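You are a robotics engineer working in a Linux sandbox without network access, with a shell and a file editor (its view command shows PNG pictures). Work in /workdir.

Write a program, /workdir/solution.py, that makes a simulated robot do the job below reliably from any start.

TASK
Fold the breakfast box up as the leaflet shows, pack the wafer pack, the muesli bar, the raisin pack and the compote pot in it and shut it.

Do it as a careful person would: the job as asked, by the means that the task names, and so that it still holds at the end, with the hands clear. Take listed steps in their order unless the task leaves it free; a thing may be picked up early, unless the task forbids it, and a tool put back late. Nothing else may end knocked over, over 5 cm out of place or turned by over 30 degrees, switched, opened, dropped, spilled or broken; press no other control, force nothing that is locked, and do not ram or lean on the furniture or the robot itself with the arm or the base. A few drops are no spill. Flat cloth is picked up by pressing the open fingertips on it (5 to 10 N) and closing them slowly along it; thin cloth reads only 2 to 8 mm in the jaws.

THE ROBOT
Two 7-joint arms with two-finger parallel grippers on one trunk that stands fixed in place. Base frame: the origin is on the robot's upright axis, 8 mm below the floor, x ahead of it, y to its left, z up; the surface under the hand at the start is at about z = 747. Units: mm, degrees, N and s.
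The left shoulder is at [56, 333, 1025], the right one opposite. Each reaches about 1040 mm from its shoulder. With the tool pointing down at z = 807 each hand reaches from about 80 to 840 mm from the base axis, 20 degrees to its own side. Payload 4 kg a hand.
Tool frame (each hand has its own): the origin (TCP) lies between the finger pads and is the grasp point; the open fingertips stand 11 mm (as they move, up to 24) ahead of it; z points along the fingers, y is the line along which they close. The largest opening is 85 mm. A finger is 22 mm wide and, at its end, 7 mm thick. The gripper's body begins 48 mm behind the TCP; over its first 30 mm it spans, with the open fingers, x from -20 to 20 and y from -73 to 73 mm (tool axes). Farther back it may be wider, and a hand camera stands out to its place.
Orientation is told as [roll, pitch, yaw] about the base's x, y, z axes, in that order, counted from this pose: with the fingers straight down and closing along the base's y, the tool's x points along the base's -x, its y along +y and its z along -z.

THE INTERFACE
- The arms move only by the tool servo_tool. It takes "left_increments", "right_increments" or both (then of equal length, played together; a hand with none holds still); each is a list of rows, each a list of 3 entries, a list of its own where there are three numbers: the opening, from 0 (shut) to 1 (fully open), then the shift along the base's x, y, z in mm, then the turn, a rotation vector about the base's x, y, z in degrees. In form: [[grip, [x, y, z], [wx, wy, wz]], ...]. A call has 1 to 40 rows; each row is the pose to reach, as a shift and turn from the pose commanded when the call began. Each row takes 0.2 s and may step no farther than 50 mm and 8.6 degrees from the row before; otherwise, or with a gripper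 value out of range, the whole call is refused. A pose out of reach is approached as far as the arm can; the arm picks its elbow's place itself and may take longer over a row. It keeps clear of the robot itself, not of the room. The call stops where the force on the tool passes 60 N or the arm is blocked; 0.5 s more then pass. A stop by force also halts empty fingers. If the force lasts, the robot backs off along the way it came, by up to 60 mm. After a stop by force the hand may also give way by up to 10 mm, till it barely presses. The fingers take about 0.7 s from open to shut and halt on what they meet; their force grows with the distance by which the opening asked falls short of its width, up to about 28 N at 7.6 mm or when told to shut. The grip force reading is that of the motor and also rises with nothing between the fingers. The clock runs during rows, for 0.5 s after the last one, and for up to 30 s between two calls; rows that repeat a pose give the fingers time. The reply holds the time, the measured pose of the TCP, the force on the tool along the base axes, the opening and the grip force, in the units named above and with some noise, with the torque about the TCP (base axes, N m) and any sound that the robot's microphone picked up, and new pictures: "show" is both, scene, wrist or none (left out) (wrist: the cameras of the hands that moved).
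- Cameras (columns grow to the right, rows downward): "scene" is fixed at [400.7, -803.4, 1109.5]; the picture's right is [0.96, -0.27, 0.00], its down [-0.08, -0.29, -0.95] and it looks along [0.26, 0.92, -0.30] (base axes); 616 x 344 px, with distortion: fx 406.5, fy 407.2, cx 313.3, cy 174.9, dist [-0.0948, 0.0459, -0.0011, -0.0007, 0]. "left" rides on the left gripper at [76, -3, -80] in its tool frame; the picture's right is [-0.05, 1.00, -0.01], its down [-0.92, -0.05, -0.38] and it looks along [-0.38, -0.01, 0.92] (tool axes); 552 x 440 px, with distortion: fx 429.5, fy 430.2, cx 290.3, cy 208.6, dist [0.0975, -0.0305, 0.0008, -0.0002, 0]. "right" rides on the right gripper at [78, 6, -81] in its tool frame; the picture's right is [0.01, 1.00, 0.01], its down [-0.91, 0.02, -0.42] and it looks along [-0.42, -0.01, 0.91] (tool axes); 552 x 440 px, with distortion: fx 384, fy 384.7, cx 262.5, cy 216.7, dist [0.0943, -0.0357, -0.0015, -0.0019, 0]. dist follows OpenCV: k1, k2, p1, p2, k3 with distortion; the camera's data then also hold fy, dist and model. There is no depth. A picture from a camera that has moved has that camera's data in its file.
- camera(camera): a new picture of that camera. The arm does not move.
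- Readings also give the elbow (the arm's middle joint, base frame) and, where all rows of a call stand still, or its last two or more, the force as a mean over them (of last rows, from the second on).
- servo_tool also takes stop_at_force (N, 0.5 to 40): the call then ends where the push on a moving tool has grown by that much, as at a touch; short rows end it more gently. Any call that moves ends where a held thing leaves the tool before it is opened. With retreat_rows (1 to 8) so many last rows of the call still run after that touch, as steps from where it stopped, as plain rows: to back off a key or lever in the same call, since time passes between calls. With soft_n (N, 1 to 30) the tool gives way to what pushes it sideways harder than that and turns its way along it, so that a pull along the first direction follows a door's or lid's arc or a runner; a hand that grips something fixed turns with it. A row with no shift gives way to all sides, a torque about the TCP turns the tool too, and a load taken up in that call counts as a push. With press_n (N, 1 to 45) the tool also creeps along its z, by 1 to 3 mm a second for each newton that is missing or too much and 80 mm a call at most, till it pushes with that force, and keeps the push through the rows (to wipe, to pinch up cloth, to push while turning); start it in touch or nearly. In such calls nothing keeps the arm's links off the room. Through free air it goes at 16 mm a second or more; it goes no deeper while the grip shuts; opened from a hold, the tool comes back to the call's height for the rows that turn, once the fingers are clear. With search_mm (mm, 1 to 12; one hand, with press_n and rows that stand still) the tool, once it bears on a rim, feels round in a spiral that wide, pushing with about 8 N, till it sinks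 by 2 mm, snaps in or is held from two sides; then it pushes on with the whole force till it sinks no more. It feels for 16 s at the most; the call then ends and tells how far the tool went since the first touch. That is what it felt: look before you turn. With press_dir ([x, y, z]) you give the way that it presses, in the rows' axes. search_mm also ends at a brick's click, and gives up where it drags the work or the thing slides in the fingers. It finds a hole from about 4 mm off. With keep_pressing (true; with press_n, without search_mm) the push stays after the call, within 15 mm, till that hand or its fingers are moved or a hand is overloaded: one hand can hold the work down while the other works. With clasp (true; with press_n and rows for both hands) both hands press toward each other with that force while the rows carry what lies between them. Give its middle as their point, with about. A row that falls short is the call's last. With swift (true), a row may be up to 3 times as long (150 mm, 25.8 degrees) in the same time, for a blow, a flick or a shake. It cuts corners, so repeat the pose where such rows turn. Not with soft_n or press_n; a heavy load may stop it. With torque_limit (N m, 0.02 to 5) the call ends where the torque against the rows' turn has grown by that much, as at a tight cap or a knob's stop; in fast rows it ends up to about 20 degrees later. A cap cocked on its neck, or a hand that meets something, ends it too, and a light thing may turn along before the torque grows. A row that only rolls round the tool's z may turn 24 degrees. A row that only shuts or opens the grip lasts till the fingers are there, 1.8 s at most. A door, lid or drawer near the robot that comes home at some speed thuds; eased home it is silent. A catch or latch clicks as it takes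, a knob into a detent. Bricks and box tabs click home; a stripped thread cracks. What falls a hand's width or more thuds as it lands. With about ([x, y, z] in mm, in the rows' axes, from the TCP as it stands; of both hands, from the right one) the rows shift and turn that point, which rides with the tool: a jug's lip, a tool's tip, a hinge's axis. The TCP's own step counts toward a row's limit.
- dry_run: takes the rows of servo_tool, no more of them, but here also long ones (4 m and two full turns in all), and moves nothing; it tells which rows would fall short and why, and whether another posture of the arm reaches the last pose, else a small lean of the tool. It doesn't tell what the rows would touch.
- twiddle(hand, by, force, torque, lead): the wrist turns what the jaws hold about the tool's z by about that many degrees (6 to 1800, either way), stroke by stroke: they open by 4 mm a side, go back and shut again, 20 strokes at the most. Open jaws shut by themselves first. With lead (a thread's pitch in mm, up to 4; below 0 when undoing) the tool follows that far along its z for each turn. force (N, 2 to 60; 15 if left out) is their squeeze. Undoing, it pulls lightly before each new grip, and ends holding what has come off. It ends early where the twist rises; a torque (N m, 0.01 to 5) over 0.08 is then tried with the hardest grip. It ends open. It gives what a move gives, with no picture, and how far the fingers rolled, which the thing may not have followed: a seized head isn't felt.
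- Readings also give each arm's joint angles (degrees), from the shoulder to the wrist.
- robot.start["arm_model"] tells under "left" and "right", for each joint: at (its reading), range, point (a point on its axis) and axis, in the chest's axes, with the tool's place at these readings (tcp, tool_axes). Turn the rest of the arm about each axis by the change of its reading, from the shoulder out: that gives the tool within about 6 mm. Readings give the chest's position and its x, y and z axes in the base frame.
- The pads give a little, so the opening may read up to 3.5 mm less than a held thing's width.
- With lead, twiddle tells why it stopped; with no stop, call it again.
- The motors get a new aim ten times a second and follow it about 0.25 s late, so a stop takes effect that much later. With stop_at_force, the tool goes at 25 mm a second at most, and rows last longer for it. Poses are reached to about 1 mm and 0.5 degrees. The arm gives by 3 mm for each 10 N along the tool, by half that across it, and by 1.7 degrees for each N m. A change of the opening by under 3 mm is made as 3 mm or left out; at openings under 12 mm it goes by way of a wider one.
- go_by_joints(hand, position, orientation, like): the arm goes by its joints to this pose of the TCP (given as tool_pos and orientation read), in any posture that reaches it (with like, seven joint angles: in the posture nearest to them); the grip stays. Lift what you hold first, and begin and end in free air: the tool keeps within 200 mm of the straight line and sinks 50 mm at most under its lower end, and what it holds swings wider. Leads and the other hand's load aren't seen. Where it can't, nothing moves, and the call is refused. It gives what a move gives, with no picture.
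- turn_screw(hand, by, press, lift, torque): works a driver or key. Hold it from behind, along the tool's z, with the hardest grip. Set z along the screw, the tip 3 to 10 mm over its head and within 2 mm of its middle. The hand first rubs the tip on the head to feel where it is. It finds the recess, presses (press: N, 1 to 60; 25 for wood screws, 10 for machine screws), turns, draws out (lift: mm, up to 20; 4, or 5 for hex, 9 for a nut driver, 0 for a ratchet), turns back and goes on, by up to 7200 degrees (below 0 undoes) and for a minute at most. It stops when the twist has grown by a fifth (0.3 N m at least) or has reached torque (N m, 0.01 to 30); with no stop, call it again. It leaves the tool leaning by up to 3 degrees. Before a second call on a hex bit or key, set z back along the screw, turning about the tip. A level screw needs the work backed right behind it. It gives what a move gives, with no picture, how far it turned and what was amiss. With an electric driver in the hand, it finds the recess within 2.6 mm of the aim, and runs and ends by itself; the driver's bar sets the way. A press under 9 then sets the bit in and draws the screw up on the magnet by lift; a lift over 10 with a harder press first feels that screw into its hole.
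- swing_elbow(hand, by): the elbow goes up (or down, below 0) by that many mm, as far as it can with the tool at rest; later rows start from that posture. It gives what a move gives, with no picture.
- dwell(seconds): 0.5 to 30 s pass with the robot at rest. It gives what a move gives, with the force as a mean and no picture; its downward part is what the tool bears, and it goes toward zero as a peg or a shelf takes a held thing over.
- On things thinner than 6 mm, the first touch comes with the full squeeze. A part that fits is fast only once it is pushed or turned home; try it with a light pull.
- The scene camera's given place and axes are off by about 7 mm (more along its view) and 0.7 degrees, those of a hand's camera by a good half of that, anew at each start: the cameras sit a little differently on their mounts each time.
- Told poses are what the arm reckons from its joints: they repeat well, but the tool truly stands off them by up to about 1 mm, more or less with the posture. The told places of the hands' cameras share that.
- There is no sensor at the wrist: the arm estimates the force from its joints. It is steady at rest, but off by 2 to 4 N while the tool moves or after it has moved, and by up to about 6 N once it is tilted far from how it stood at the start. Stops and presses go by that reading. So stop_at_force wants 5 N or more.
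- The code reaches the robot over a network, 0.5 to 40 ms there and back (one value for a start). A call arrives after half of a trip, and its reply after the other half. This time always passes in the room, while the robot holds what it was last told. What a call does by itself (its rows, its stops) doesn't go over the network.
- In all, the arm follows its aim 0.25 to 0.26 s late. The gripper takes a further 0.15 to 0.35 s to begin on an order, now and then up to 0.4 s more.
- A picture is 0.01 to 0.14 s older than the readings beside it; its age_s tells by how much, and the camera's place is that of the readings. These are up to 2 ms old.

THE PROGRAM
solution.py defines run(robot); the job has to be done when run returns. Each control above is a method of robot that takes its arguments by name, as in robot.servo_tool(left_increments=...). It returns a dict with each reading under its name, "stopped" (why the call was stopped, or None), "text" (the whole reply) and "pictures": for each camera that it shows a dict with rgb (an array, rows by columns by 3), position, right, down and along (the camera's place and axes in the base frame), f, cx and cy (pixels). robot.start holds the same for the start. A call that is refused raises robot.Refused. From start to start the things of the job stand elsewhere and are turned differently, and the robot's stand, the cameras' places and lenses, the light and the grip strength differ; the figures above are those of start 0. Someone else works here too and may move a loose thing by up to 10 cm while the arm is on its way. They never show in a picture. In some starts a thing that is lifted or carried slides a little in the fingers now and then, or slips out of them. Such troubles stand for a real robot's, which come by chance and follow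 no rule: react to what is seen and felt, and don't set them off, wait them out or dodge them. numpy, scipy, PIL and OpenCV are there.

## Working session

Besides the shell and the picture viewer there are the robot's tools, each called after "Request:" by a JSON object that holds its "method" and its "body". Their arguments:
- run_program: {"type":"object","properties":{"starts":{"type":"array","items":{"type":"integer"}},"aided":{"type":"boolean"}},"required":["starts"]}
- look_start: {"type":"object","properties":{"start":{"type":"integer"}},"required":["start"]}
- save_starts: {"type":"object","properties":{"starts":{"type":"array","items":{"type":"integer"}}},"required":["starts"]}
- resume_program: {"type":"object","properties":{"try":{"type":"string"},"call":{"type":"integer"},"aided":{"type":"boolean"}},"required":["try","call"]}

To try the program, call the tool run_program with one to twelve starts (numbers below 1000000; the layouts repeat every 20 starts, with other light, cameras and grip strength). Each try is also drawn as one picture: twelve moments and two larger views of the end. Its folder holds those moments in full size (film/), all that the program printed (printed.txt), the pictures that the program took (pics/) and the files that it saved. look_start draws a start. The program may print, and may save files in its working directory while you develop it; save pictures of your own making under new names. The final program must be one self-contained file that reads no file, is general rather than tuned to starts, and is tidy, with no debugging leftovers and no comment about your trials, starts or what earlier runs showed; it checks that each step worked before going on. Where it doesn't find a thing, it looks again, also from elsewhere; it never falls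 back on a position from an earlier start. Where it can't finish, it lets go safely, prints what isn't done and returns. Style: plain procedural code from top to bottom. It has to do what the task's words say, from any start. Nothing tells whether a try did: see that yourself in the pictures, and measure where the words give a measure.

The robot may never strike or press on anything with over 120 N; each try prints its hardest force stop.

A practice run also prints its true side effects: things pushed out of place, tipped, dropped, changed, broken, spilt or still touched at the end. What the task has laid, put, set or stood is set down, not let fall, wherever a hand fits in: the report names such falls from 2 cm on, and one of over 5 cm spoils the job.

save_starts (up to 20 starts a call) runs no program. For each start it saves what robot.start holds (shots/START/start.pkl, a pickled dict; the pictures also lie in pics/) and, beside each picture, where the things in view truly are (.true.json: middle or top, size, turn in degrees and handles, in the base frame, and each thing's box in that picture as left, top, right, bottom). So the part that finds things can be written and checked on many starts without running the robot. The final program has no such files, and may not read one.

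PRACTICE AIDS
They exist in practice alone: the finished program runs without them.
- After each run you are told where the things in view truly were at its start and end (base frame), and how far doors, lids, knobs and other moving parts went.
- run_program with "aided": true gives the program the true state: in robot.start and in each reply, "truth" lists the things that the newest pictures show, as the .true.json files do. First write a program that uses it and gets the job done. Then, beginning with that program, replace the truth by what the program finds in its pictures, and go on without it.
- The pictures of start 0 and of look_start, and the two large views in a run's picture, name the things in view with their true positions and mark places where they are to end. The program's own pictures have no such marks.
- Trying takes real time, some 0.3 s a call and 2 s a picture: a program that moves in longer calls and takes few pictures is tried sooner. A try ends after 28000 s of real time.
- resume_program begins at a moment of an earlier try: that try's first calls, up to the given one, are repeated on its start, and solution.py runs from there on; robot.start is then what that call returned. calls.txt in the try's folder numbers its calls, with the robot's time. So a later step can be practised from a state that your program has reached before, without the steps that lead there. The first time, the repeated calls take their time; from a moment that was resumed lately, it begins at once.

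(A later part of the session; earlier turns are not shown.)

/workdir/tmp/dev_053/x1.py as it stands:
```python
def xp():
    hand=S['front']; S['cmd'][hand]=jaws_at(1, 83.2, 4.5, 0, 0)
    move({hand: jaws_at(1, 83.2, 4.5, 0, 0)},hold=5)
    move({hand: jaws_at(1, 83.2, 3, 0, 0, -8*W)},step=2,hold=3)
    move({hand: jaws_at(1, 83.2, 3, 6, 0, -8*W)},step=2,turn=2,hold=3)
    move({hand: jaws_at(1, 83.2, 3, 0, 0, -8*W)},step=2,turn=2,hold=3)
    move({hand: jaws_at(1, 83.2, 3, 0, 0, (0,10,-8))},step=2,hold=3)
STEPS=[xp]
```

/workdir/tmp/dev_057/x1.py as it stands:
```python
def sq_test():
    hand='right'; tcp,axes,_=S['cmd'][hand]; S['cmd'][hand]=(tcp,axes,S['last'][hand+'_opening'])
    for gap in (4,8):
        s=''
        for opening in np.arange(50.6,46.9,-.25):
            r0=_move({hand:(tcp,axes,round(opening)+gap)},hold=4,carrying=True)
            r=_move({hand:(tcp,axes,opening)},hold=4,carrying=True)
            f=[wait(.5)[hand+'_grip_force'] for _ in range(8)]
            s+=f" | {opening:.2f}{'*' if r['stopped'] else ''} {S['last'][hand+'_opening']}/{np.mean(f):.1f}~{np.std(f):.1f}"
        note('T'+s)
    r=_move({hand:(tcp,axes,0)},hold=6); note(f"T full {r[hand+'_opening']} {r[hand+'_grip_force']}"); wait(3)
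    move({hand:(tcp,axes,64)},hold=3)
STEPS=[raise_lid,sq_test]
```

```bash
cd /workdir && cat dev/j2.py
```

```text
# ---------------------------------------------------------------- folding

def look_at_box(end, v, *crease):
    """The hand of that end looks at the box about v, and the box frame is set anew. Gives the picture.
    crease: a panel that was just bent, with the least and the most angle that it may stand at."""
    hand = S[ENDS[end]]

    def fits():
        for searches in ((14, 6), (6, 3)):
            if crease:
                measure(pic, *crease)
            share = fit_box([pic], searches=searches)
        return share > 0.6 - 0.05 * attempt

    if "far side" in S["angles"] and "far side" not in S["locked"]:
        S["angles"]["far side"] = min(S["angles"]["far side"], 76)  # seen edge-on, its sag would pass for a shift of the box
    for attempt in range(5):
        z = lean(end * (20, 8)[attempt % 2]) + 0.15 * U
        travel(hand, looking(hand, world([0, v, 20]), 400 + 25 * attempt, tips_at([0, 0, 0], z)[1]), 130)
        pic, box, angles = take(hand), S["box"], dict(S["angles"])
        if fits():
            return pic
        set_box(*box)
        S["angles"] = dict(angles)
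        search_box([pic], box[2] + np.arange(-45, 46, 3))
        if np.linalg.norm(S["box"][:2] - box[:2]) > 200 or not fits():
            set_box(*box)
            S["angles"] = angles
    raise RuntimeError("the box was lost from sight")


def angle_of(name, least, most, end, v):
    look_at_box(end, v, name, least, most)
    return S["angles"][name]


def hold(end, v, force, tilt=25):
    """The hand of that end pins the card to the table at v; the other hand then sees where it lies."""
    hand, z = S[ENDS[end]], lean(end * tilt)
    for _ in range(3):
        spot, above = world([0, v, 0]), tips_at([0, v, 12], z)
        travel(hand, above, 130, step=30)
        pressed = forced(hand, tips_at([0, v, 2.5], z), -force * W)
        S["pinning"], S["hold"] = (hand, pressed, above), (end, v, force, tilt)
        stopped = move({hand: [tips_at([0, v, 3], z), pressed]}, step=8)["stopped"]
        move({hand: S["cmd"][hand]}, hold=3, press_n=force, press_dir=[0, 0, -1], keep_pressing=True)
        look_at_box(-end, v - 60 * end)
        if not stopped and np.linalg.norm(world([0, v, 0]) - spot) < 10:
            return
        lift_off(120)
        look_at_box(-end, v - 60 * end)
    raise RuntimeError("the box couldn't be held down")


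def lift_off(by):
    hand, pressed, above = S.pop("pinning")
    S["cmd"][hand] = pressed
    move({hand: raised(above, 8)}, step=15)
    true_up(hand)
    move({hand: raised(above, by)})


def keep_hold():
    """Pins the card anew if the holding hand has been knocked off it."""
    if S["last"][S["pinning"][0] + "_contact_force"][2] < 15:
        lift_off(110)
        look_at_box(*S["hold"][:2])
        hold(*S["hold"])


def unhold(end, v):
    lift_off(110)
    look_at_box(end, v + 60 * end)


def raise_edge(hand, hinge, out, along, radius, x, push, lift, rest=0.0, shut=True):
    """Lifts a flat panel by its cut edge: two fingertips press on that edge and step down it in turn as it rises."""
    def at(finger, angle, below, n, up, rise, ahead, opening=36, off=0):
        closing = unit(along * 42 + W * rise - out * ahead)
        facing = unit((out - closing * (out @ closing)) * [1, 1, 0])
        facing = unit(facing - closing * (facing @ closing))
        z = np.cross(closing, facing)
        edge = hinge + (radius + off) * np.cos(np.radians(angle)) * out + (radius * np.sin(np.radians(angle)) - below) * W
        middle = edge + 21 * finger * along + 11 * facing - closing * finger * (opening / 2 + 3)
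        return forced(hand, tips_at(middle, -z * np.sign(z[2]), facing * np.sign(facing @ x), opening), up * W - n * out)

    step = np.degrees(np.arcsin(7 / radius))
    if rest < step:
        travel(hand, at(1, 0, -8, 0, 0, -1, 5, off=10), 115, step=30)
        move({hand: [at(1, 0, 0, 0, -3, -1, 5, off=8), at(1, 0, 0.5, 0, -4, -1, 5), at(1, 0, 0.5, push, -4, -1, 5)]}, step=5)
        move({hand: [at(1, step, 0, push, lift / 2, 7, 5), at(1, step, 0, push, lift / 2, 7, 0),
                     at(-1, step, 7, 0.8 * push, lift / 2, 7, -5)]}, step=4, turn=3)
    else:
        travel(hand, at(-1, min(rest, 40), 7, 0, 0, 7, -5, off=20), 115, step=30)
    arc = [(a, k) for a, k in ((14, 1), (22, 1), (30, 0.7), (38, 0.35), (47, 0)) if a > min(rest, 40)]
    move({hand: [at(-1, a, 7, 0.7 * push, lift, 7 * k, -5 * k, 36 * k if shut else 36) for a, k in arc]}, step=radius / 7)


def crease(end, name, middle, along, x, wanted, seconds):
    """Raises a panel and bends it on so far that it springs back to about the wanted angle."""
    hand, (_, out, place, outline) = S[ENDS[end]], PANELS[name]
    radius = (np.array(outline) @ out[:2]).max() - place
    hinge, top, rest = out * place + middle, wanted / 0.72 + 31, 0.0

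    def at(angle, force, r=radius - 10):
        turn = rot(np.cross(out, W), angle)
        point = hinge - 34 * along + 1.5 * W + turn @ (r * out - 1.5 * W)
        return forced(hand, corner_at(point, -out, 0.17 * along - W, x), force * turn @ W)

    for _ in range(4):
        keep_hold()
        raise_edge(hand, hinge, out, along, radius, x, 15, 3, rest)
        move({hand: [at(a, 6) for a in np.linspace(60, top, 6)]}, step=12)
        wait(seconds)
        clear = at(0.4 * top, 0, radius + 5)
        move({hand: [at(a, 0) for a in np.linspace(top - 20, 0.5 * top, 4)] + [clear, raised(clear, 50)]}, step=20)
        S["angles"].update({ear: -13 for ear, (parent, *_) in PANELS.items() if parent == name})
        rest = angle_of(name, 0, wanted + 14, end, hinge[1] + 45 * end)
        if rest > wanted - 8:
            return
        top += min(wanted - rest, 8) * (rest > wanted / 2)
    raise RuntimeError(f"the {name} of the box wouldn't stay up")


def fold_ear(end, side):
    """The finger starts low and rises as it goes round: the side wall mustn't tip in, or the ear's corner jams on the floor."""
    hand, name, z = S[ENDS[end]], f"{SIDES[side]} {ENDS[end]} ear", lean(8 * end)

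    def at(angle, gap=0):
        turn = rot(np.cross(side * U, W), 90) @ rot(np.cross(end * V, W), angle)
        face, hinge = turn @ W, [side * 97, end * 83.2, np.interp(angle, [0, 90], [11, 27])]
        point = hinge + turn @ (np.interp(angle, [50, 100], [48, 40]) * end * V)
        return tips_at(point - face * (1.5 + gap + 11 * abs(face[0]) + 10 * abs(face[1])), z)

    for _ in range(3):
        keep_hold()
        travel(hand, at(-60, 8), 120, step=30)
        if move({hand: [at(a) for a in np.linspace(-45, 155, 14)]}, step=15, stop_at_force=16)["stopped"]:
            move({hand: [at(10, 8), raised(at(10, 8), 75)]}, step=20)
        else:
            wait(3)
            move({hand: [at(135), at(110, 8), raised(at(110, 8), 65)]}, step=20)
        if angle_of(name, -30, 110, end, 60 * end) > 65:
            S["locked"].append(name)
            return
    raise RuntimeError(f"the {name} of the box wouldn't stay in")


def fold_sides_and_ears():
    hold(-1, -15, 42)
    crease(1, "far side", 6 * V, -V, U, 88, 4)
    unhold(-1, -15)
    hold(1, 15, 42)
    crease(-1, "near side", -6 * V, V, U, 88, 4)
    lift_off(8)
    hold(1, 45, 35)
    fold_ear(-1, 1)
    fold_ear(-1, -1)
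    unhold(1, 45)
    hold(-1, -68, 38, 32)
    fold_ear(1, -1)
    fold_ear(1, 1)


def right_sides():
    hand = S["front"]
    for side in SIDES:
        way = [forced(hand, corner_at([side * u, 55, w], -side * U, lean(10)), -side * n * U)
               for u, w, n in ((120, 40, 0), (97, 40, 4), (110, 42, 0), (110, 95, 0))]
        travel(hand, way[0], 125, step=30)
        move({hand: way[1:] + [tips_at([0, 110, 100], lean(10))]})


def raise_front_wall():
    """Bends the front wall up far enough for a finger to get under it."""
    hand, rest = S["front"], 0.0
    for _ in range(4):
        keep_hold()
        raise_edge(hand, 86.6 * V, V, U, 109.7, V, 12, 1.5, rest, shut=False)
        move({hand: [corner_at(86.6 * V + rot(U, a) @ (100 * V), -V, x=V, opening=36) for a in (54, 64)]}, step=15, hold=3)
        move({hand: corner_at([0, 205, 85], -V, x=V, opening=36)})
        rest = angle_of("front wall", 0, 45, 1, 50)
        if rest > 15:
            return
    raise RuntimeError("the front wall couldn't be raised")


def roll_front_wall():
    """Creases the wall's top in the fork of the fingers, stands the wall up, rolls it over the ears and pinches the tabs home."""
    hand = S["front"]

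    def outer(v, w, tilt, opening, force=(0, 0, 0)):
        return jaws_at(1, v, w, tilt, opening, force, finger=1)

    def behind_wall(angle, tilt, opening):
        turn = rot(U, angle)
        return outer(*([0, 86.6, 1.5] + turn @ [0, 47, 0] + 1.5 * turn[2, 1] * V)[1:], tilt, opening, 5 * turn @ W)

    travel(hand, outer(210, 80, 40, 50), 130)
    move({hand: outer(204, 22, 40, 50)})
    move({hand: [outer(170, 24, 40, 50), outer(128, 31, 40, 50), outer(128, 31, 40, 28), outer(128.5, 30.5, 40, 6)]}, step=15, hold=1)
    move({hand: [jaws_at(1, 131, 28, 20, 6), jaws_at(1, 135, 24, 0, 6), jaws_at(1, 138, 14, -40, 6, (0, 2, -6))]}, step=15)
    wait(3)
    move({hand: [jaws_at(1, 140, 26, 15, 6), jaws_at(1, 146, 28, 25, 45), outer(150, 10, 45, 85)]}, step=15)
    move({hand: [behind_wall(a, tilt, 85) for a, tilt in ((10, 45), (30, 52), (50, 60), (70, 66), (88, 66))]}, step=12)
    move({hand: [behind_wall(89, 68, opening) for opening in range(82, 45, -4)]}, hold=1)
    move({hand: [outer(89, 47, 40, 47, (0, -2, -3)), outer(89, 45, 15, 46, -8 * W), outer(89, 42, 0, 44, -8 * W)]}, turn=5)
    for w, opening in ((29, 37), (22, 26), (3, 27)):
        move({hand: outer(88.5, w, 0, opening, -opening / 6 * W)}, step=4, hold=1)
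    move({hand: [outer(88.5, 3, 0, 18, -4 * W), jaws_at(1, 83.2, 3, 0, 0, -4 * W)]}, step=3, hold=2)
    for push in (9, 16, 22):
        pinched = move({hand: jaws_at(1, 83.2, 3, 0, 0, (0, push, -6))}, step=2, hold=4)[hand + "_opening"]
        if pinched < 11:
            break
    move({hand: [jaws_at(1, 83.2, 3, 0, 0), jaws_at(1, 83.2, 8, 0, 30)]}, hold=4)
    move({hand: [jaws_at(1, 83.2, 75, 0, 30), jaws_at(1, 82, 70, 0, 0)]}, hold=3)
    move({hand: [jaws_at(1, 82, 57, 0, 0), jaws_at(1, 82, 56, 0, 0, -20 * W)]}, step=4)
    move({hand: jaws_at(1, 82, 110, 0, 0)})
    if not 6 < pinched < 12:
        raise RuntimeError("the front wall's tabs didn't go into their slots")
    for name in ("front wall", "wall top", "inner wall", "far side", "near side", "far front ear", "near front ear"):
        S["angles"][name] = 89.7
        S["locked"].append(name)


def fold_front_wall():
    right_sides()
    raise_front_wall()
    roll_front_wall()
    look_at_box(1, 40)
    unhold(-1, -68)


def fold_wings_and_flap():
    look_at_box(-1, -260)
    hold(1, -200, 42, 20)
    crease(-1, "flap", 0 * U, U, -V, 50, 0.5)
    for side in SIDES.values():
        crease(-1, side + " wing", -236 * V, V, U, 96, 4)
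    S["locked"] += ["flap", "far wing", "near wing", "lid"]
    unhold(1, -200)


def lift_lid():
    """Takes the lid by its flap and swings it up, so that it stays far enough off the table for a hand to get under it."""
    hand = S["back"]

    def on_flap(wall, opening, depth):
        angles = np.cumsum([wall, 0.3 * wall, S["angles"]["flap"] - 0.4 * wall])
        lengths = np.array([53, 163, depth])
        return jaws_at(-1, -86.6 - lengths @ np.cos(np.radians(angles)), 1.5 + lengths @ np.sin(np.radians(angles)), 90 - angles[2], opening)

    for _ in range(3):
        rest = S["angles"].get("back wall", 0)
        travel(hand, on_flap(rest, 34, 110), 160)
        move({hand: on_flap(rest, 34, 22)}, step=20)
        if move({hand: on_flap(rest, 0, 20)}, hold=4)[hand + "_opening"] > 1.5:
            move({hand: [on_flap(wall, 0, 20) for wall in np.linspace(rest, 65, 9)[1:]]}, step=20, hold=4)
            move({hand: [on_flap(wall, 0, 20) for wall in (57, 49, 42)]}, step=20)
            move({hand: on_flap(42, 30, 20)}, hold=4)
            move({hand: [on_flap(42, 30, 70), jaws_at(-1, -330, 240, 30, 30)]}, step=25)
            return
        move({hand: [on_flap(rest, 34, 22), on_flap(rest, 34, 110)]}, step=10)
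        angle_of("flap", 0, 90, -1, -300)
    raise RuntimeError("the lid couldn't be taken by its flap")


def push_back_wall_up():
    """Gets under the lid and stands the back wall up with one finger, while the other bears the lid."""
    hand = S["back"]
    move({hand: [jaws_at(-1, -385, 130, 60, 0), jaws_at(-1, -340, 30, 68, 0)]}, step=25)
    move({hand: [jaws_at(-1, *(-86.6 * V - rot(U, -a) @ (r * V))[1:], 68, 0) for a, r in ((10, 185), (25, 175), (40, 165), (55, 150))]}, step=20)
    move({hand: jaws_at(-1, -135, 112, 72, 80, finger=-1)}, step=8)
    move({hand: jaws_at(-1, -88.1, 38, 72, 80, 6 * V, finger=1)}, step=8)
    wait(5)
    move({hand: [jaws_at(-1, -150, 38, 72, 80, finger=1), jaws_at(-1, -260, 38, 72, 40, finger=1)]}, step=20)
    move({hand: [jaws_at(-1, -330, 70, 65, 40), jaws_at(-1, -340, 250, 30, 85)]})


def raise_lid():
    for _ in range(3):
        hold(1, 0, 30, 15)
        if S["angles"].get("back wall", 0) < 15:
            lift_lid()
        push_back_wall_up()
        lift_off(110)
        S["angles"].update({"back wall": 40, "lid": 8})
        if angle_of("back wall", 0, 70, 1, -40) > 25:
            S["locked"].append("back wall")
            return
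        S["angles"]["lid"] = 0
    raise RuntimeError("the lid wouldn't stay up")


# ---------------------------------------------------------------- packing and shutting

def see_packed(name):
    """The food's corners in the box frame, as the front hand sees them; None if it isn't in the box where it was put."""
    pic = look_at_box(1, 0)
    place, fit = fit_food([pic], name, S["food"][name], 30, FLOOR)
    if fit < 0.6 or np.abs(in_box([*place[:2], 0])[:2]).max() > 85:
        return None
    S["food"][name] = place
    return in_box(food_corners(name, place))


def shove(name, side):
    """Pushes a long pack toward that side wall, leaving room for the lid's wing. Gives how far from the middle it then begins."""
    hand, width = S["front"], S["food"][name][4]
    for attempt in range(5):
        corners = see_packed(name)
        if corners is None:
            break
        inner, v = (corners[:, 0] * side).min(), corners[:, 1].mean()
        if inner > 73 - width - attempt:
            return inner
        way = [corner_at([side * u, v, w], side * U, opening=40) for u, w in ((inner - 6, 9), (79 - width, 9), (74 - width, 10), (74 - width, 70))]
        travel(hand, way[0], 120, step=30)
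        move({hand: way[1:3]}, step=6)
        move({hand: way[3]})
        S["food"][name][:2] = world([side * (76 - width / 2), v, 0])[:2]
    raise RuntimeError(f"the {name} couldn't be pushed aside in the box")


def draw_box_to(place):
    """Takes the box by its front wall and draws it over the table."""
    hand = S["front"]
    look_at_box(1, 0)
    travel(hand, jaws_at(1, 83, 36, 0, 30), 130, step=30)
    move({hand: jaws_at(1, 83, 36, 0, 0)}, hold=4)
    set_box(*place)
    move({hand: jaws_at(1, 83, 36, 0, 0)}, step=8, turn=2)
    move({hand: jaws_at(1, 83, 36, 0, 30)}, hold=4)
    move({hand: jaws_at(1, 83, 110, 0, 30)})
    look_at_box(1, 0)
    stand_back(hand)


def fetch(name):
    """Lays a food where the fingers can take it upright. If it lies too close to the box, the box is drawn off it meanwhile."""
    if park(name):
        look_at_box(1, 0)
        return
    home, (u, v, _) = S["box"], in_box([*S["food"][name][:2], 0])
    away = S["axes"] @ (-20 * np.sign(u) * U if abs(v) < 87 else -50 * np.sign(v) * V)
    for k in (1, 2, 3):
        draw_box_to(home + k * away)
        if park(name):
            draw_box_to(home)
            return
    raise RuntimeError(f"the fingers found no room round the {name}")


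def pack(name, u, face, along):
    """Sets the food in the box at u, its length that way, and its outer face at v = face (0: in the middle)."""
    for attempt in range(7):
        stand_back(*HANDS)
        taken = pick_up(name, True)
        if taken is None:
            fetch(name)
            continue
        hand, grasp = taken
        goal, x = [u, face - np.sign(face) * S["food"][name][4] / 2, 0], S["axes"] @ along
        stands = set_down(name, hand, grasp, world(goal), np.degrees(np.arctan2(x[1], x[0])), FLOOR)
        put_by(hand)
        stand_back(hand)
        corners = see_packed(name)
        if corners is None:
            find_food(name)
        elif stands and np.linalg.norm((corners.mean(0) - goal)[:2]) < 14 + 3 * attempt or choose_grasp(name, False)[0] is None:
            return
    raise RuntimeError(f"the {name} couldn't be set in the box")


def pack_food():
    """The long packs go along the side walls, and the small things in the lane between them."""
    for name, side in ((WAFERS, -1), (BAR, 1)):
        pack(name, side * (53 - S["food"][name][4] / 2), 0, V)
        shove(name, side)
    lane = (shove(BAR, 1) - shove(WAFERS, -1)) / 2
    pack(RAISINS, lane, -69, U)
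    pack(POT, lane, 44, U)
    for name in FOOD:
        if see_packed(name) is None:
            raise RuntimeError(f"the {name} isn't to be seen in the box")


def tuck_lid_in():
    """The back hand bends the lid over between its two fingers, while the front hand steadies the box and then tucks the flap in."""
    front, back = S["front"], S["back"]

    def finger(v, w, force=(0, 0, 0)):
        return forced(front, corner_at([0, v, w], -V, lean(42)), force)

    def bending(angle, force=(0, 6, -2)):
        above = 16.5 + 1.5 * np.tan(np.radians(angle / 2))
        return jaws_at(-1, -88.1, 38, 90 - angle + np.degrees(np.arcsin(above * np.sin(np.radians(angle)) / 80)), 80, force, finger=1)

    move({front: [finger(110, 100), finger(100, 30), finger(88.6, 30)]})
    move({back: [jaws_at(-1, -340, 250, 30, 80), jaws_at(-1, -330, 80, 65, 80), jaws_at(-1, -260, 38, 72, 80, finger=1)]})
    move({back: jaws_at(-1, -125, 38, 72, 80, finger=1)}, step=20)
    move({back: jaws_at(-1, -88.1, 38, 72, 80, 6 * V, finger=1)}, step=8)
    move({back: [bending(a) for a in (30, 45, 60)]}, turn=4)
    move({front: [finger(115, 40), finger(115, 125), finger(88, 118)]}, step=20)
    move({front: [finger(82, 100, -2 * V), finger(76, 84, -4 * V), finger(67, 72, -6 * V)], back: [bending(a) for a in (62, 66, 70)]}, step=6)
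    move({front: finger(71, 59, -7 * V), back: bending(79, (0, 7, -6))}, step=4)
    move({front: [finger(90, 62), finger(95, 105), finger(55, 105)]}, step=15)
    move({front: finger(62, 56, -8 * W), back: bending(88)}, step=6)
    wait(5)
    move({front: finger(70, 120), back: jaws_at(-1, -130, 100, 14, 80, finger=1)}, step=10)
    stand_back(back)


def stands_out(pic):
    """The share of a strip round the box's outline that shows card, where it has the table behind it."""
    mask = draw_solids(pic["light"].shape, [project(pic, world(c)) for c in folded(S["angles"]).values()])
    strip = (cv2.dilate(mask, np.ones((19, 19))) - cv2.dilate(mask, np.ones((9, 9)))) * pic["open"] > 0.9
    counted = over_table(pic, np.argwhere(strip)[:, ::-1])
    return (card_map(pic)[strip][counted] > 0.6).sum() / max(counted.sum(), 1)


def is_shut():
    """Whether no card shows past the outline of a shut box, seen from the front and slantwise from the back."""
    hand = S["back"]
    S["angles"].update({"back wall": 88, "lid": 92, "flap": 88, "far back ear": 90, "near back ear": 90})
    S["locked"] = list(PANELS)
    pics = [look_at_box(1, 0)]
    stand_back(S["front"])
    travel(hand, looking(hand, world([0, 0, 50]), 480, tips_at([0, 0, 0], lean(-55) + 0.3 * U)[1]), 260)
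    pics.append(take(hand))
    stand_back(hand)
    return max(map(stands_out, pics)) < 0.04


def shut_lid():
    for _ in range(4):
        tuck_lid_in()
        wait(10)
        if is_shut():
            return
    raise RuntimeError("the lid wouldn't stay shut")


# ---------------------------------------------------------------- the job

STEPS = [
    (survey, "finding the box and the food"),
    (make_room, "making room"),
    (slide_blank, "drawing the box into reach"),
    (fold_sides_and_ears, "folding the sides and their ears"),
    (fold_front_wall, "folding and locking the front wall"),
    (fold_wings_and_flap, "folding the lid's wings and flap"),
    (raise_lid, "raising the back wall and the lid"),
    (pack_food, "packing the food"),
    (shut_lid, "shutting the box"),
]


def let_go():
    if S["held"]:
        put_by(S["held"])
    if "pinning" in S:
        lift_off(110)
    for hand in HANDS:
        release(hand)
    stand_back(*HANDS)


def run(robot):
    begin(robot)
    for number, (step, _) in enumerate(STEPS):
        try:
            step()
        except (RuntimeError, robot.Refused) as trouble:
            print(f"Stopped: {trouble}. Not done: {', '.join(what for _, what in STEPS[number:])}.")
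            let_go()
            return
    print("The box is folded, packed and shut.")
```

```bash
cd /workdir && cat dev/shim.py dev/x1.py
```

```text
import pickle, base64, zlib, sys, types, traceback, time
SHORT={'right side':'Rs','left side':'Ls','right front ear':'Rfe','left front ear':'Lfe','right back ear':'Rbe','left back ear':'Lbe','front wall':'Fw','wall top':'Top','inner wall':'In','back wall':'Bw','lid':'Lid','right lid wing':'Rw','left lid wing':'Lw','lid flap':'Fl'}
D={'calls':0,'truth':{},'shown':{}}
def note(s): open('log.txt','a').write(s+'\n')
def r1(x): return np.round(np.asarray(x,float),1).tolist()
def flat_truth(reply):
    t=reply.get('truth',[])
    return t.get('things',t) if isinstance(t,dict) else t
def true_name(n):
    far,near=('left','right') if S['front']=='left' else ('right','left')
    return 'breakfast box '+n.replace('far',far).replace('near',near).replace('wing','lid wing').replace('flap','lid flap')
def where():
    f=sys._getframe(2); out=[]
    while f and f.f_code.co_name!='run':
        if not f.f_code.co_name.startswith(('_','<')) and f.f_code.co_name not in('move','take','travel','call','fits','angle_of'): out.append(f'{f.f_code.co_name}:{f.f_lineno-f.f_code.co_firstlineno}')
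        f=f.f_back
    return '<'.join(out[:2])
def changes(T):
    s=''
    for n,k in SHORT.items():
        t=T.get('breakfast box '+n)
        if t and abs(t['now']-D['shown'].get(k,0))>1.5: s+=f" {k}={t['now']:.0f}"; D['shown'][k]=t['now']
    b=T.get('breakfast box')
    if b and 'box' in S: s+=f" box{r1(in_box(b['centre'])-[0,0,1.5])} {(b['yaw']-S['box'][2])%360-180:.1f}"+(f" tilt{b['tilt']}" if b.get('tilt') else '')
    return s
def _wrap(robot):
    ns=types.SimpleNamespace(start=robot.start,Refused=robot.Refused)
    for name in ('servo_tool','camera','dry_run','go_by_joints','dwell','swing_elbow'):
        def call(_n=name,**kw):
            r=getattr(robot,_n)(**kw); D['calls']+=1
            if _n=='servo_tool' and 'left the tool' in (r['stopped'] or ''): note('!h '+where()+' '+r['stopped'][:200])
            if _n=='go_by_joints': note(f"j {where()} c{D['calls']} {kw['hand']} {S['last'][kw['hand']+'_joint angles']} > {r[kw['hand']+'_joint angles']} {r['stopped']}")
            if _n=='camera':
                D['new']={t['name']:t for t in flat_truth(r)}; D['truth'].update(D['new'])
            return r
        setattr(ns,name,call)
    return ns
_move,_take,_fit_box,_fit_food=move,take,fit_box,fit_food
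def move(paths,**k):
    r=_move(paths,**k); w=where(); s=f"m {w} c{D['calls']} t={r['time']:.0f}"
    if 'box' in S:
        for h in paths:
            p,a=told_pose(r,h); s+=f" {h[0]}{r1(in_box(p+a[:,2]*tip_reach(min(85,r[h+'_opening']))))} F{np.round(np.array(r[h+'_contact_force'])@S['axes']).astype(int).tolist()} o{r[h+'_opening']} g{r[h+'_grip_force']:.0f}"
    if WATCH and any(x in w for x in WATCH):
        T={}
        for c in ('scene',*paths): S['robot'].camera(camera=c); T.update(D['new'])
        s+=changes(T)
    note(s)
    for l in r['text'].split('\n'):
        if 'reach' in l or 'stopped in' in l or 'heard' in l: note(f'!! {w} '+l[:170])
    return r
def take(camera):
    if D.get('aided'):
        for c in ('scene',*HANDS):
            if c!=camera and 'look_at_box' in where() and EXTRA: S['robot'].camera(camera=c)
    p=_take(camera)
    if EXTRA and 'look_at_box' in where():
        for n in PANELS:
            t=D['truth'].get(true_name(n),{}).get('now')
            if t is not None and (abs(t)>2 or n in S['angles']): S['angles'][n]=t
    with open('takes.pkl','ab') as f:
        pickle.dump(dict(call=D['calls'],where=where(),camera=camera,truth=dict(D['truth']),new=list(D['new']),last={k:v for k,v in S['last'].items() if k not in('pictures','truth','text','arm_model')},
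            pic={k:v for k,v in p.items() if k in('f','fy','cx','cy','dist','told')},png=cv2.imencode('.png',p['rgb'])[1],S={k:S[k] for k in ('box','table','angles','locked','fix','grey','brown','food') if k in S}),f)
    return p
def fit_box(pics,*a,**k):
    q=_fit_box(pics,*a,**k)
    if k.get('searches')!=(14,6): note(f"b {where()} c{D['calls']} q={q:.2f} {r1(S['box'])}"+changes(D['truth']))
    return q
def fit_food(pics,name,*a,**k):
    pl,q=_fit_food(pics,name,*a,**k); t=D['truth'].get(name)
    if pl is not None and (q>.5 or 'spot' not in where()): note(f"f {where()} c{D['calls']} {name[:6]} q={q:.2f} {np.round(pl[:5]).astype(int).tolist()} uv{r1(in_box([*pl[:2],0])[:2])}"+(f" err {r1(pl[:2]-t['centre'][:2])} w{pl[4]-t['size'][1]:.1f}" if t else ''))
    return pl,q
_angle_of=angle_of
def angle_of(name,*a):
    v=_angle_of(name,*a); t=D['truth'].get(true_name(name),{}).get('now')
    note(f"a {where()} c{D['calls']} {name} {v:.0f} true {t}"); return v
_measure=measure
def measure(pic,name,*a):
    v=_measure(pic,name,*a)
    if name=='lid': note(f"a {where()} lid {v}")
    return v
_stands_out=stands_out
def stands_out(pic):
    v=_stands_out(pic); note(f"s {pic['camera']} out {v:.3f}"); return v
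def run(robot):
    robot=_wrap(robot); begin(robot); first=0; D['aided']='truth' in robot.start
    D['truth'].update({t['name']:t for t in flat_truth(robot.start)})
    steps=[f if callable(f) else f[0] for f in STEPS]
    if RESUME:
        st=pickle.loads(zlib.decompress(base64.b64decode(RESUME[1]))); D['calls']=st.pop('calls'); S.update(st); names=[f.__name__ for f in steps]; first=names.index(RESUME[0])+1 if RESUME[0] in names else 0
        set_box(*S['box'])
        if S.pop('stale',0): [resync(h) for h in HANDS]
    for f in steps[first:]:
        try: f()
        except Exception as e:
            note('XX '+f.__name__+' '+(repr(e) if isinstance(e,RuntimeError) else traceback.format_exc()[-700:])); return
        S['last']=robot.dwell(seconds=0.5)
        st={k:v for k,v in S.items() if k not in('robot','last')}; st['calls']=D['calls']
        st['start']={**S['start'],'pictures':{c:{k:v for k,v in p.items() if k!='rgb'} for c,p in S['start']['pictures'].items()}}
        open(f'state_{f.__name__}.pkl','wb').write(zlib.compress(pickle.dumps(st)))
        note(f"== {f.__name__} c{D['calls']} t={S['last']['time']:.0f}")
        if f.__name__==UNTIL: break
_move2=move
def move(paths,**k):
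    w=where(); f=sys._getframe(1)
    if w.startswith('pass_over') and 'set_down' in w and f.f_back.f_back.f_code.co_name=='pack':
        name=f.f_back.f_locals['name']
        if 'rng' not in D:
            D['rng']=np.random.default_rng(int(abs(sum(S['start']['left_joint angles']))*10+S['start']['pictures']['left']['f']*10)+SEED)
            D['drops']={list(FOOD)[i]:D['rng'].uniform(.3,1) for i in D['rng'].permutation(4)[:2]}
        if name in D['drops']:
            t=D['drops'].pop(name); (h,way),=paths.items(); rows=split_up(paths,30,7)[h]; n=min(int(t*len(rows)),len(rows)-3)
            r=_move2({h:rows[:n]+[(p,a,o+7) for p,a,o in rows[n:n+3]]})
            note(f"DROP {name} c{D['calls']} at {r1(in_box(rows[n+1][0]))}")
            return {**r,'stopped':'row 1: the held thing left the tool'}
    return _move2(paths,**k)
SEED=0
```

```bash
cd /workdir && ls runs | tail -12; for s in 45 ; do echo == $s; WD=170 ./G '^(DROP|XX|f |!!|s |== )' 061_start$s | tail -40; cat runs/061_start$s/printed.txt | tail -5; done; ls runs/061_start45
```

```text
059_start26
060_start26
061_start40
061_start41
061_start42
061_start43
061_start44
061_start45
061_start47
061_start48
061_start49
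061_start52
== 45
f pick_up:8<park:3 c38 wafer  q=1.13 [580, 321, 95, 93, 42] uv[-122.8, 261.4] err [1.0, -0.8] w-1.1
f pick_up:8<park:3 c76 compot q=1.26 [742, -195, 0, 54, 54] uv[214.5, -161.4] err [-1.0, 1.2] w0.1
f pick_up:8<park:3 c105 raisin q=1.03 [696, -392, 296, 62, 42] uv[242.8, -361.9] err [-0.0, -0.0] w-0.9
== make_room c154 t=255
== slide_blank c164 t=273
== fold_sides_and_ears c240 t=443
!! roll_front_wall:28<fold_front_wall:3 heard: click, click
== fold_front_wall c277 t=518
== fold_wings_and_flap c321 t=604
== raise_lid c346 t=660
f pick_up:8<pack:4 c349 wafer  q=1.17 [582, 488, 180, 93, 42] uv[36.8, 389.5] err [1.6, 1.0] w-1.1
f see_packed:3<pack:13 c385 wafer  q=1.17 [508, 101, 269, 93, 42] uv[-29.7, 0.9] err [2.3, 1.5] w-1.1
f see_packed:3<shove:4 c387 wafer  q=1.17 [508, 101, 269, 93, 42] uv[-30.5, 1.2] err [1.5, 1.5] w-1.1
f see_packed:3<shove:4 c392 wafer  q=1.20 [482, 100, 269, 95, 43] uv[-50.3, 1.2] err [1.8, 1.1] w-0.4
f see_packed:3<shove:4 c397 wafer  q=1.19 [476, 100, 269, 93, 42] uv[-55.4, 1.2] err [2.2, 2.2] w-1.1
f pick_up:8<pack:4 c401 muesli q=1.19 [744, 435, 122, 99, 30] uv[211.6, 336.5] err [0.6, -0.8] w-0.7
DROP muesli bar c425 at [43.8, 12.0, 108.7]
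f see_packed:3<pack:13 c437 muesli q=1.16 [582, 123, 266, 99, 30] uv[50.1, 24.2] err [0.0, -0.1] w-0.7
f see_packed:3<shove:4 c439 muesli q=1.15 [582, 123, 267, 99, 30] uv[50.5, 23.7] err [0.0, -0.1] w-0.7
f see_packed:3<shove:4 c444 muesli q=1.18 [594, 123, 270, 99, 30] uv[62.8, 23.9] err [0.3, -1.1] w-0.7
f see_packed:3<shove:4 c446 muesli q=1.18 [594, 123, 270, 99, 30] uv[62.7, 23.8] err [0.3, -1.1] w-0.7
f see_packed:3<shove:4 c448 wafer  q=1.20 [476, 100, 269, 93, 42] uv[-55.5, 1.0] err [2.2, 1.2] w-1.1
f pick_up:8<pack:4 c451 raisin q=1.17 [715, -430, 0, 62, 42] uv[183.1, -529.1] err [0.8, 1.0] w-0.9
!! pass_over:8<set_down:4 heard: thud
DROP raisin pack c477 at [122.8, -364.5, 205.2]
f see_packed:3<pack:13 c488 raisin q=0.83 [653, -231, 351, 60, 41] uv[121.6, -330.0] err [0.1, 28.9] w-2.2
f spot_food:2<close_up:6 c493 raisin q=1.00 [653, -257, 351, 63, 43] uv[121.7, -356.1] err [0.2, 2.8] w-0.3
f pick_up:8<pack:4 c497 raisin q=1.14 [653, -259, 351, 62, 42] uv[121.7, -358.1] err [0.2, 0.8] w-0.9
f see_packed:3<pack:13 c535 raisin q=1.17 [540, 52, -1, 63, 43] uv[8.0, -46.8] err [0.7, 0.2] w-0.3
f pick_up:8<pack:4 c539 compot q=1.26 [623, -446, 0, 54, 54] uv[91.3, -545.0] err [-0.2, 1.0] w0.1
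!! set_down:7<pack:10 stopped in row 7 (right hand): the force on the tool changed by as much as was asked; the commanded pose now lies on the row's line, as far along as
f see_packed:3<pack:13 c568 compot q=1.26 [539, 116, 0, 54, 54] uv[6.9, 16.9] err [0.6, 0.0] w0.1
f see_packed:3<pack_food:9 c570 wafer  q=1.20 [476, 100, 269, 93, 42] uv[-55.6, 0.9] err [2.2, 1.2] w-1.1
f see_packed:3<pack_food:9 c572 muesli q=1.17 [594, 123, 270, 99, 30] uv[62.5, 23.9] err [0.3, -1.1] w-0.7
f see_packed:3<pack_food:9 c574 compot q=1.26 [539, 116, 0, 54, 54] uv[6.9, 16.8] err [0.6, 0.0] w0.1
f see_packed:3<pack_food:9 c576 raisin q=1.18 [540, 50, 1, 63, 43] uv[8.0, -48.9] err [0.7, 0.2] w-0.3
== pack_food c577 t=1013
s left out 0.000
s right out 0.000
== shut_lid c599 t=1073
calls.txt
film
film.png
log.txt
pics
printed.txt
solution.py
state_fold_front_wall.pkl
state_fold_sides_and_ears.pkl
state_fold_wings_and_flap.pkl
state_make_room.pkl
state_pack_food.pkl
state_raise_lid.pkl
state_shut_lid.pkl
state_slide_blank.pkl
state_survey.pkl
takes.pkl
```

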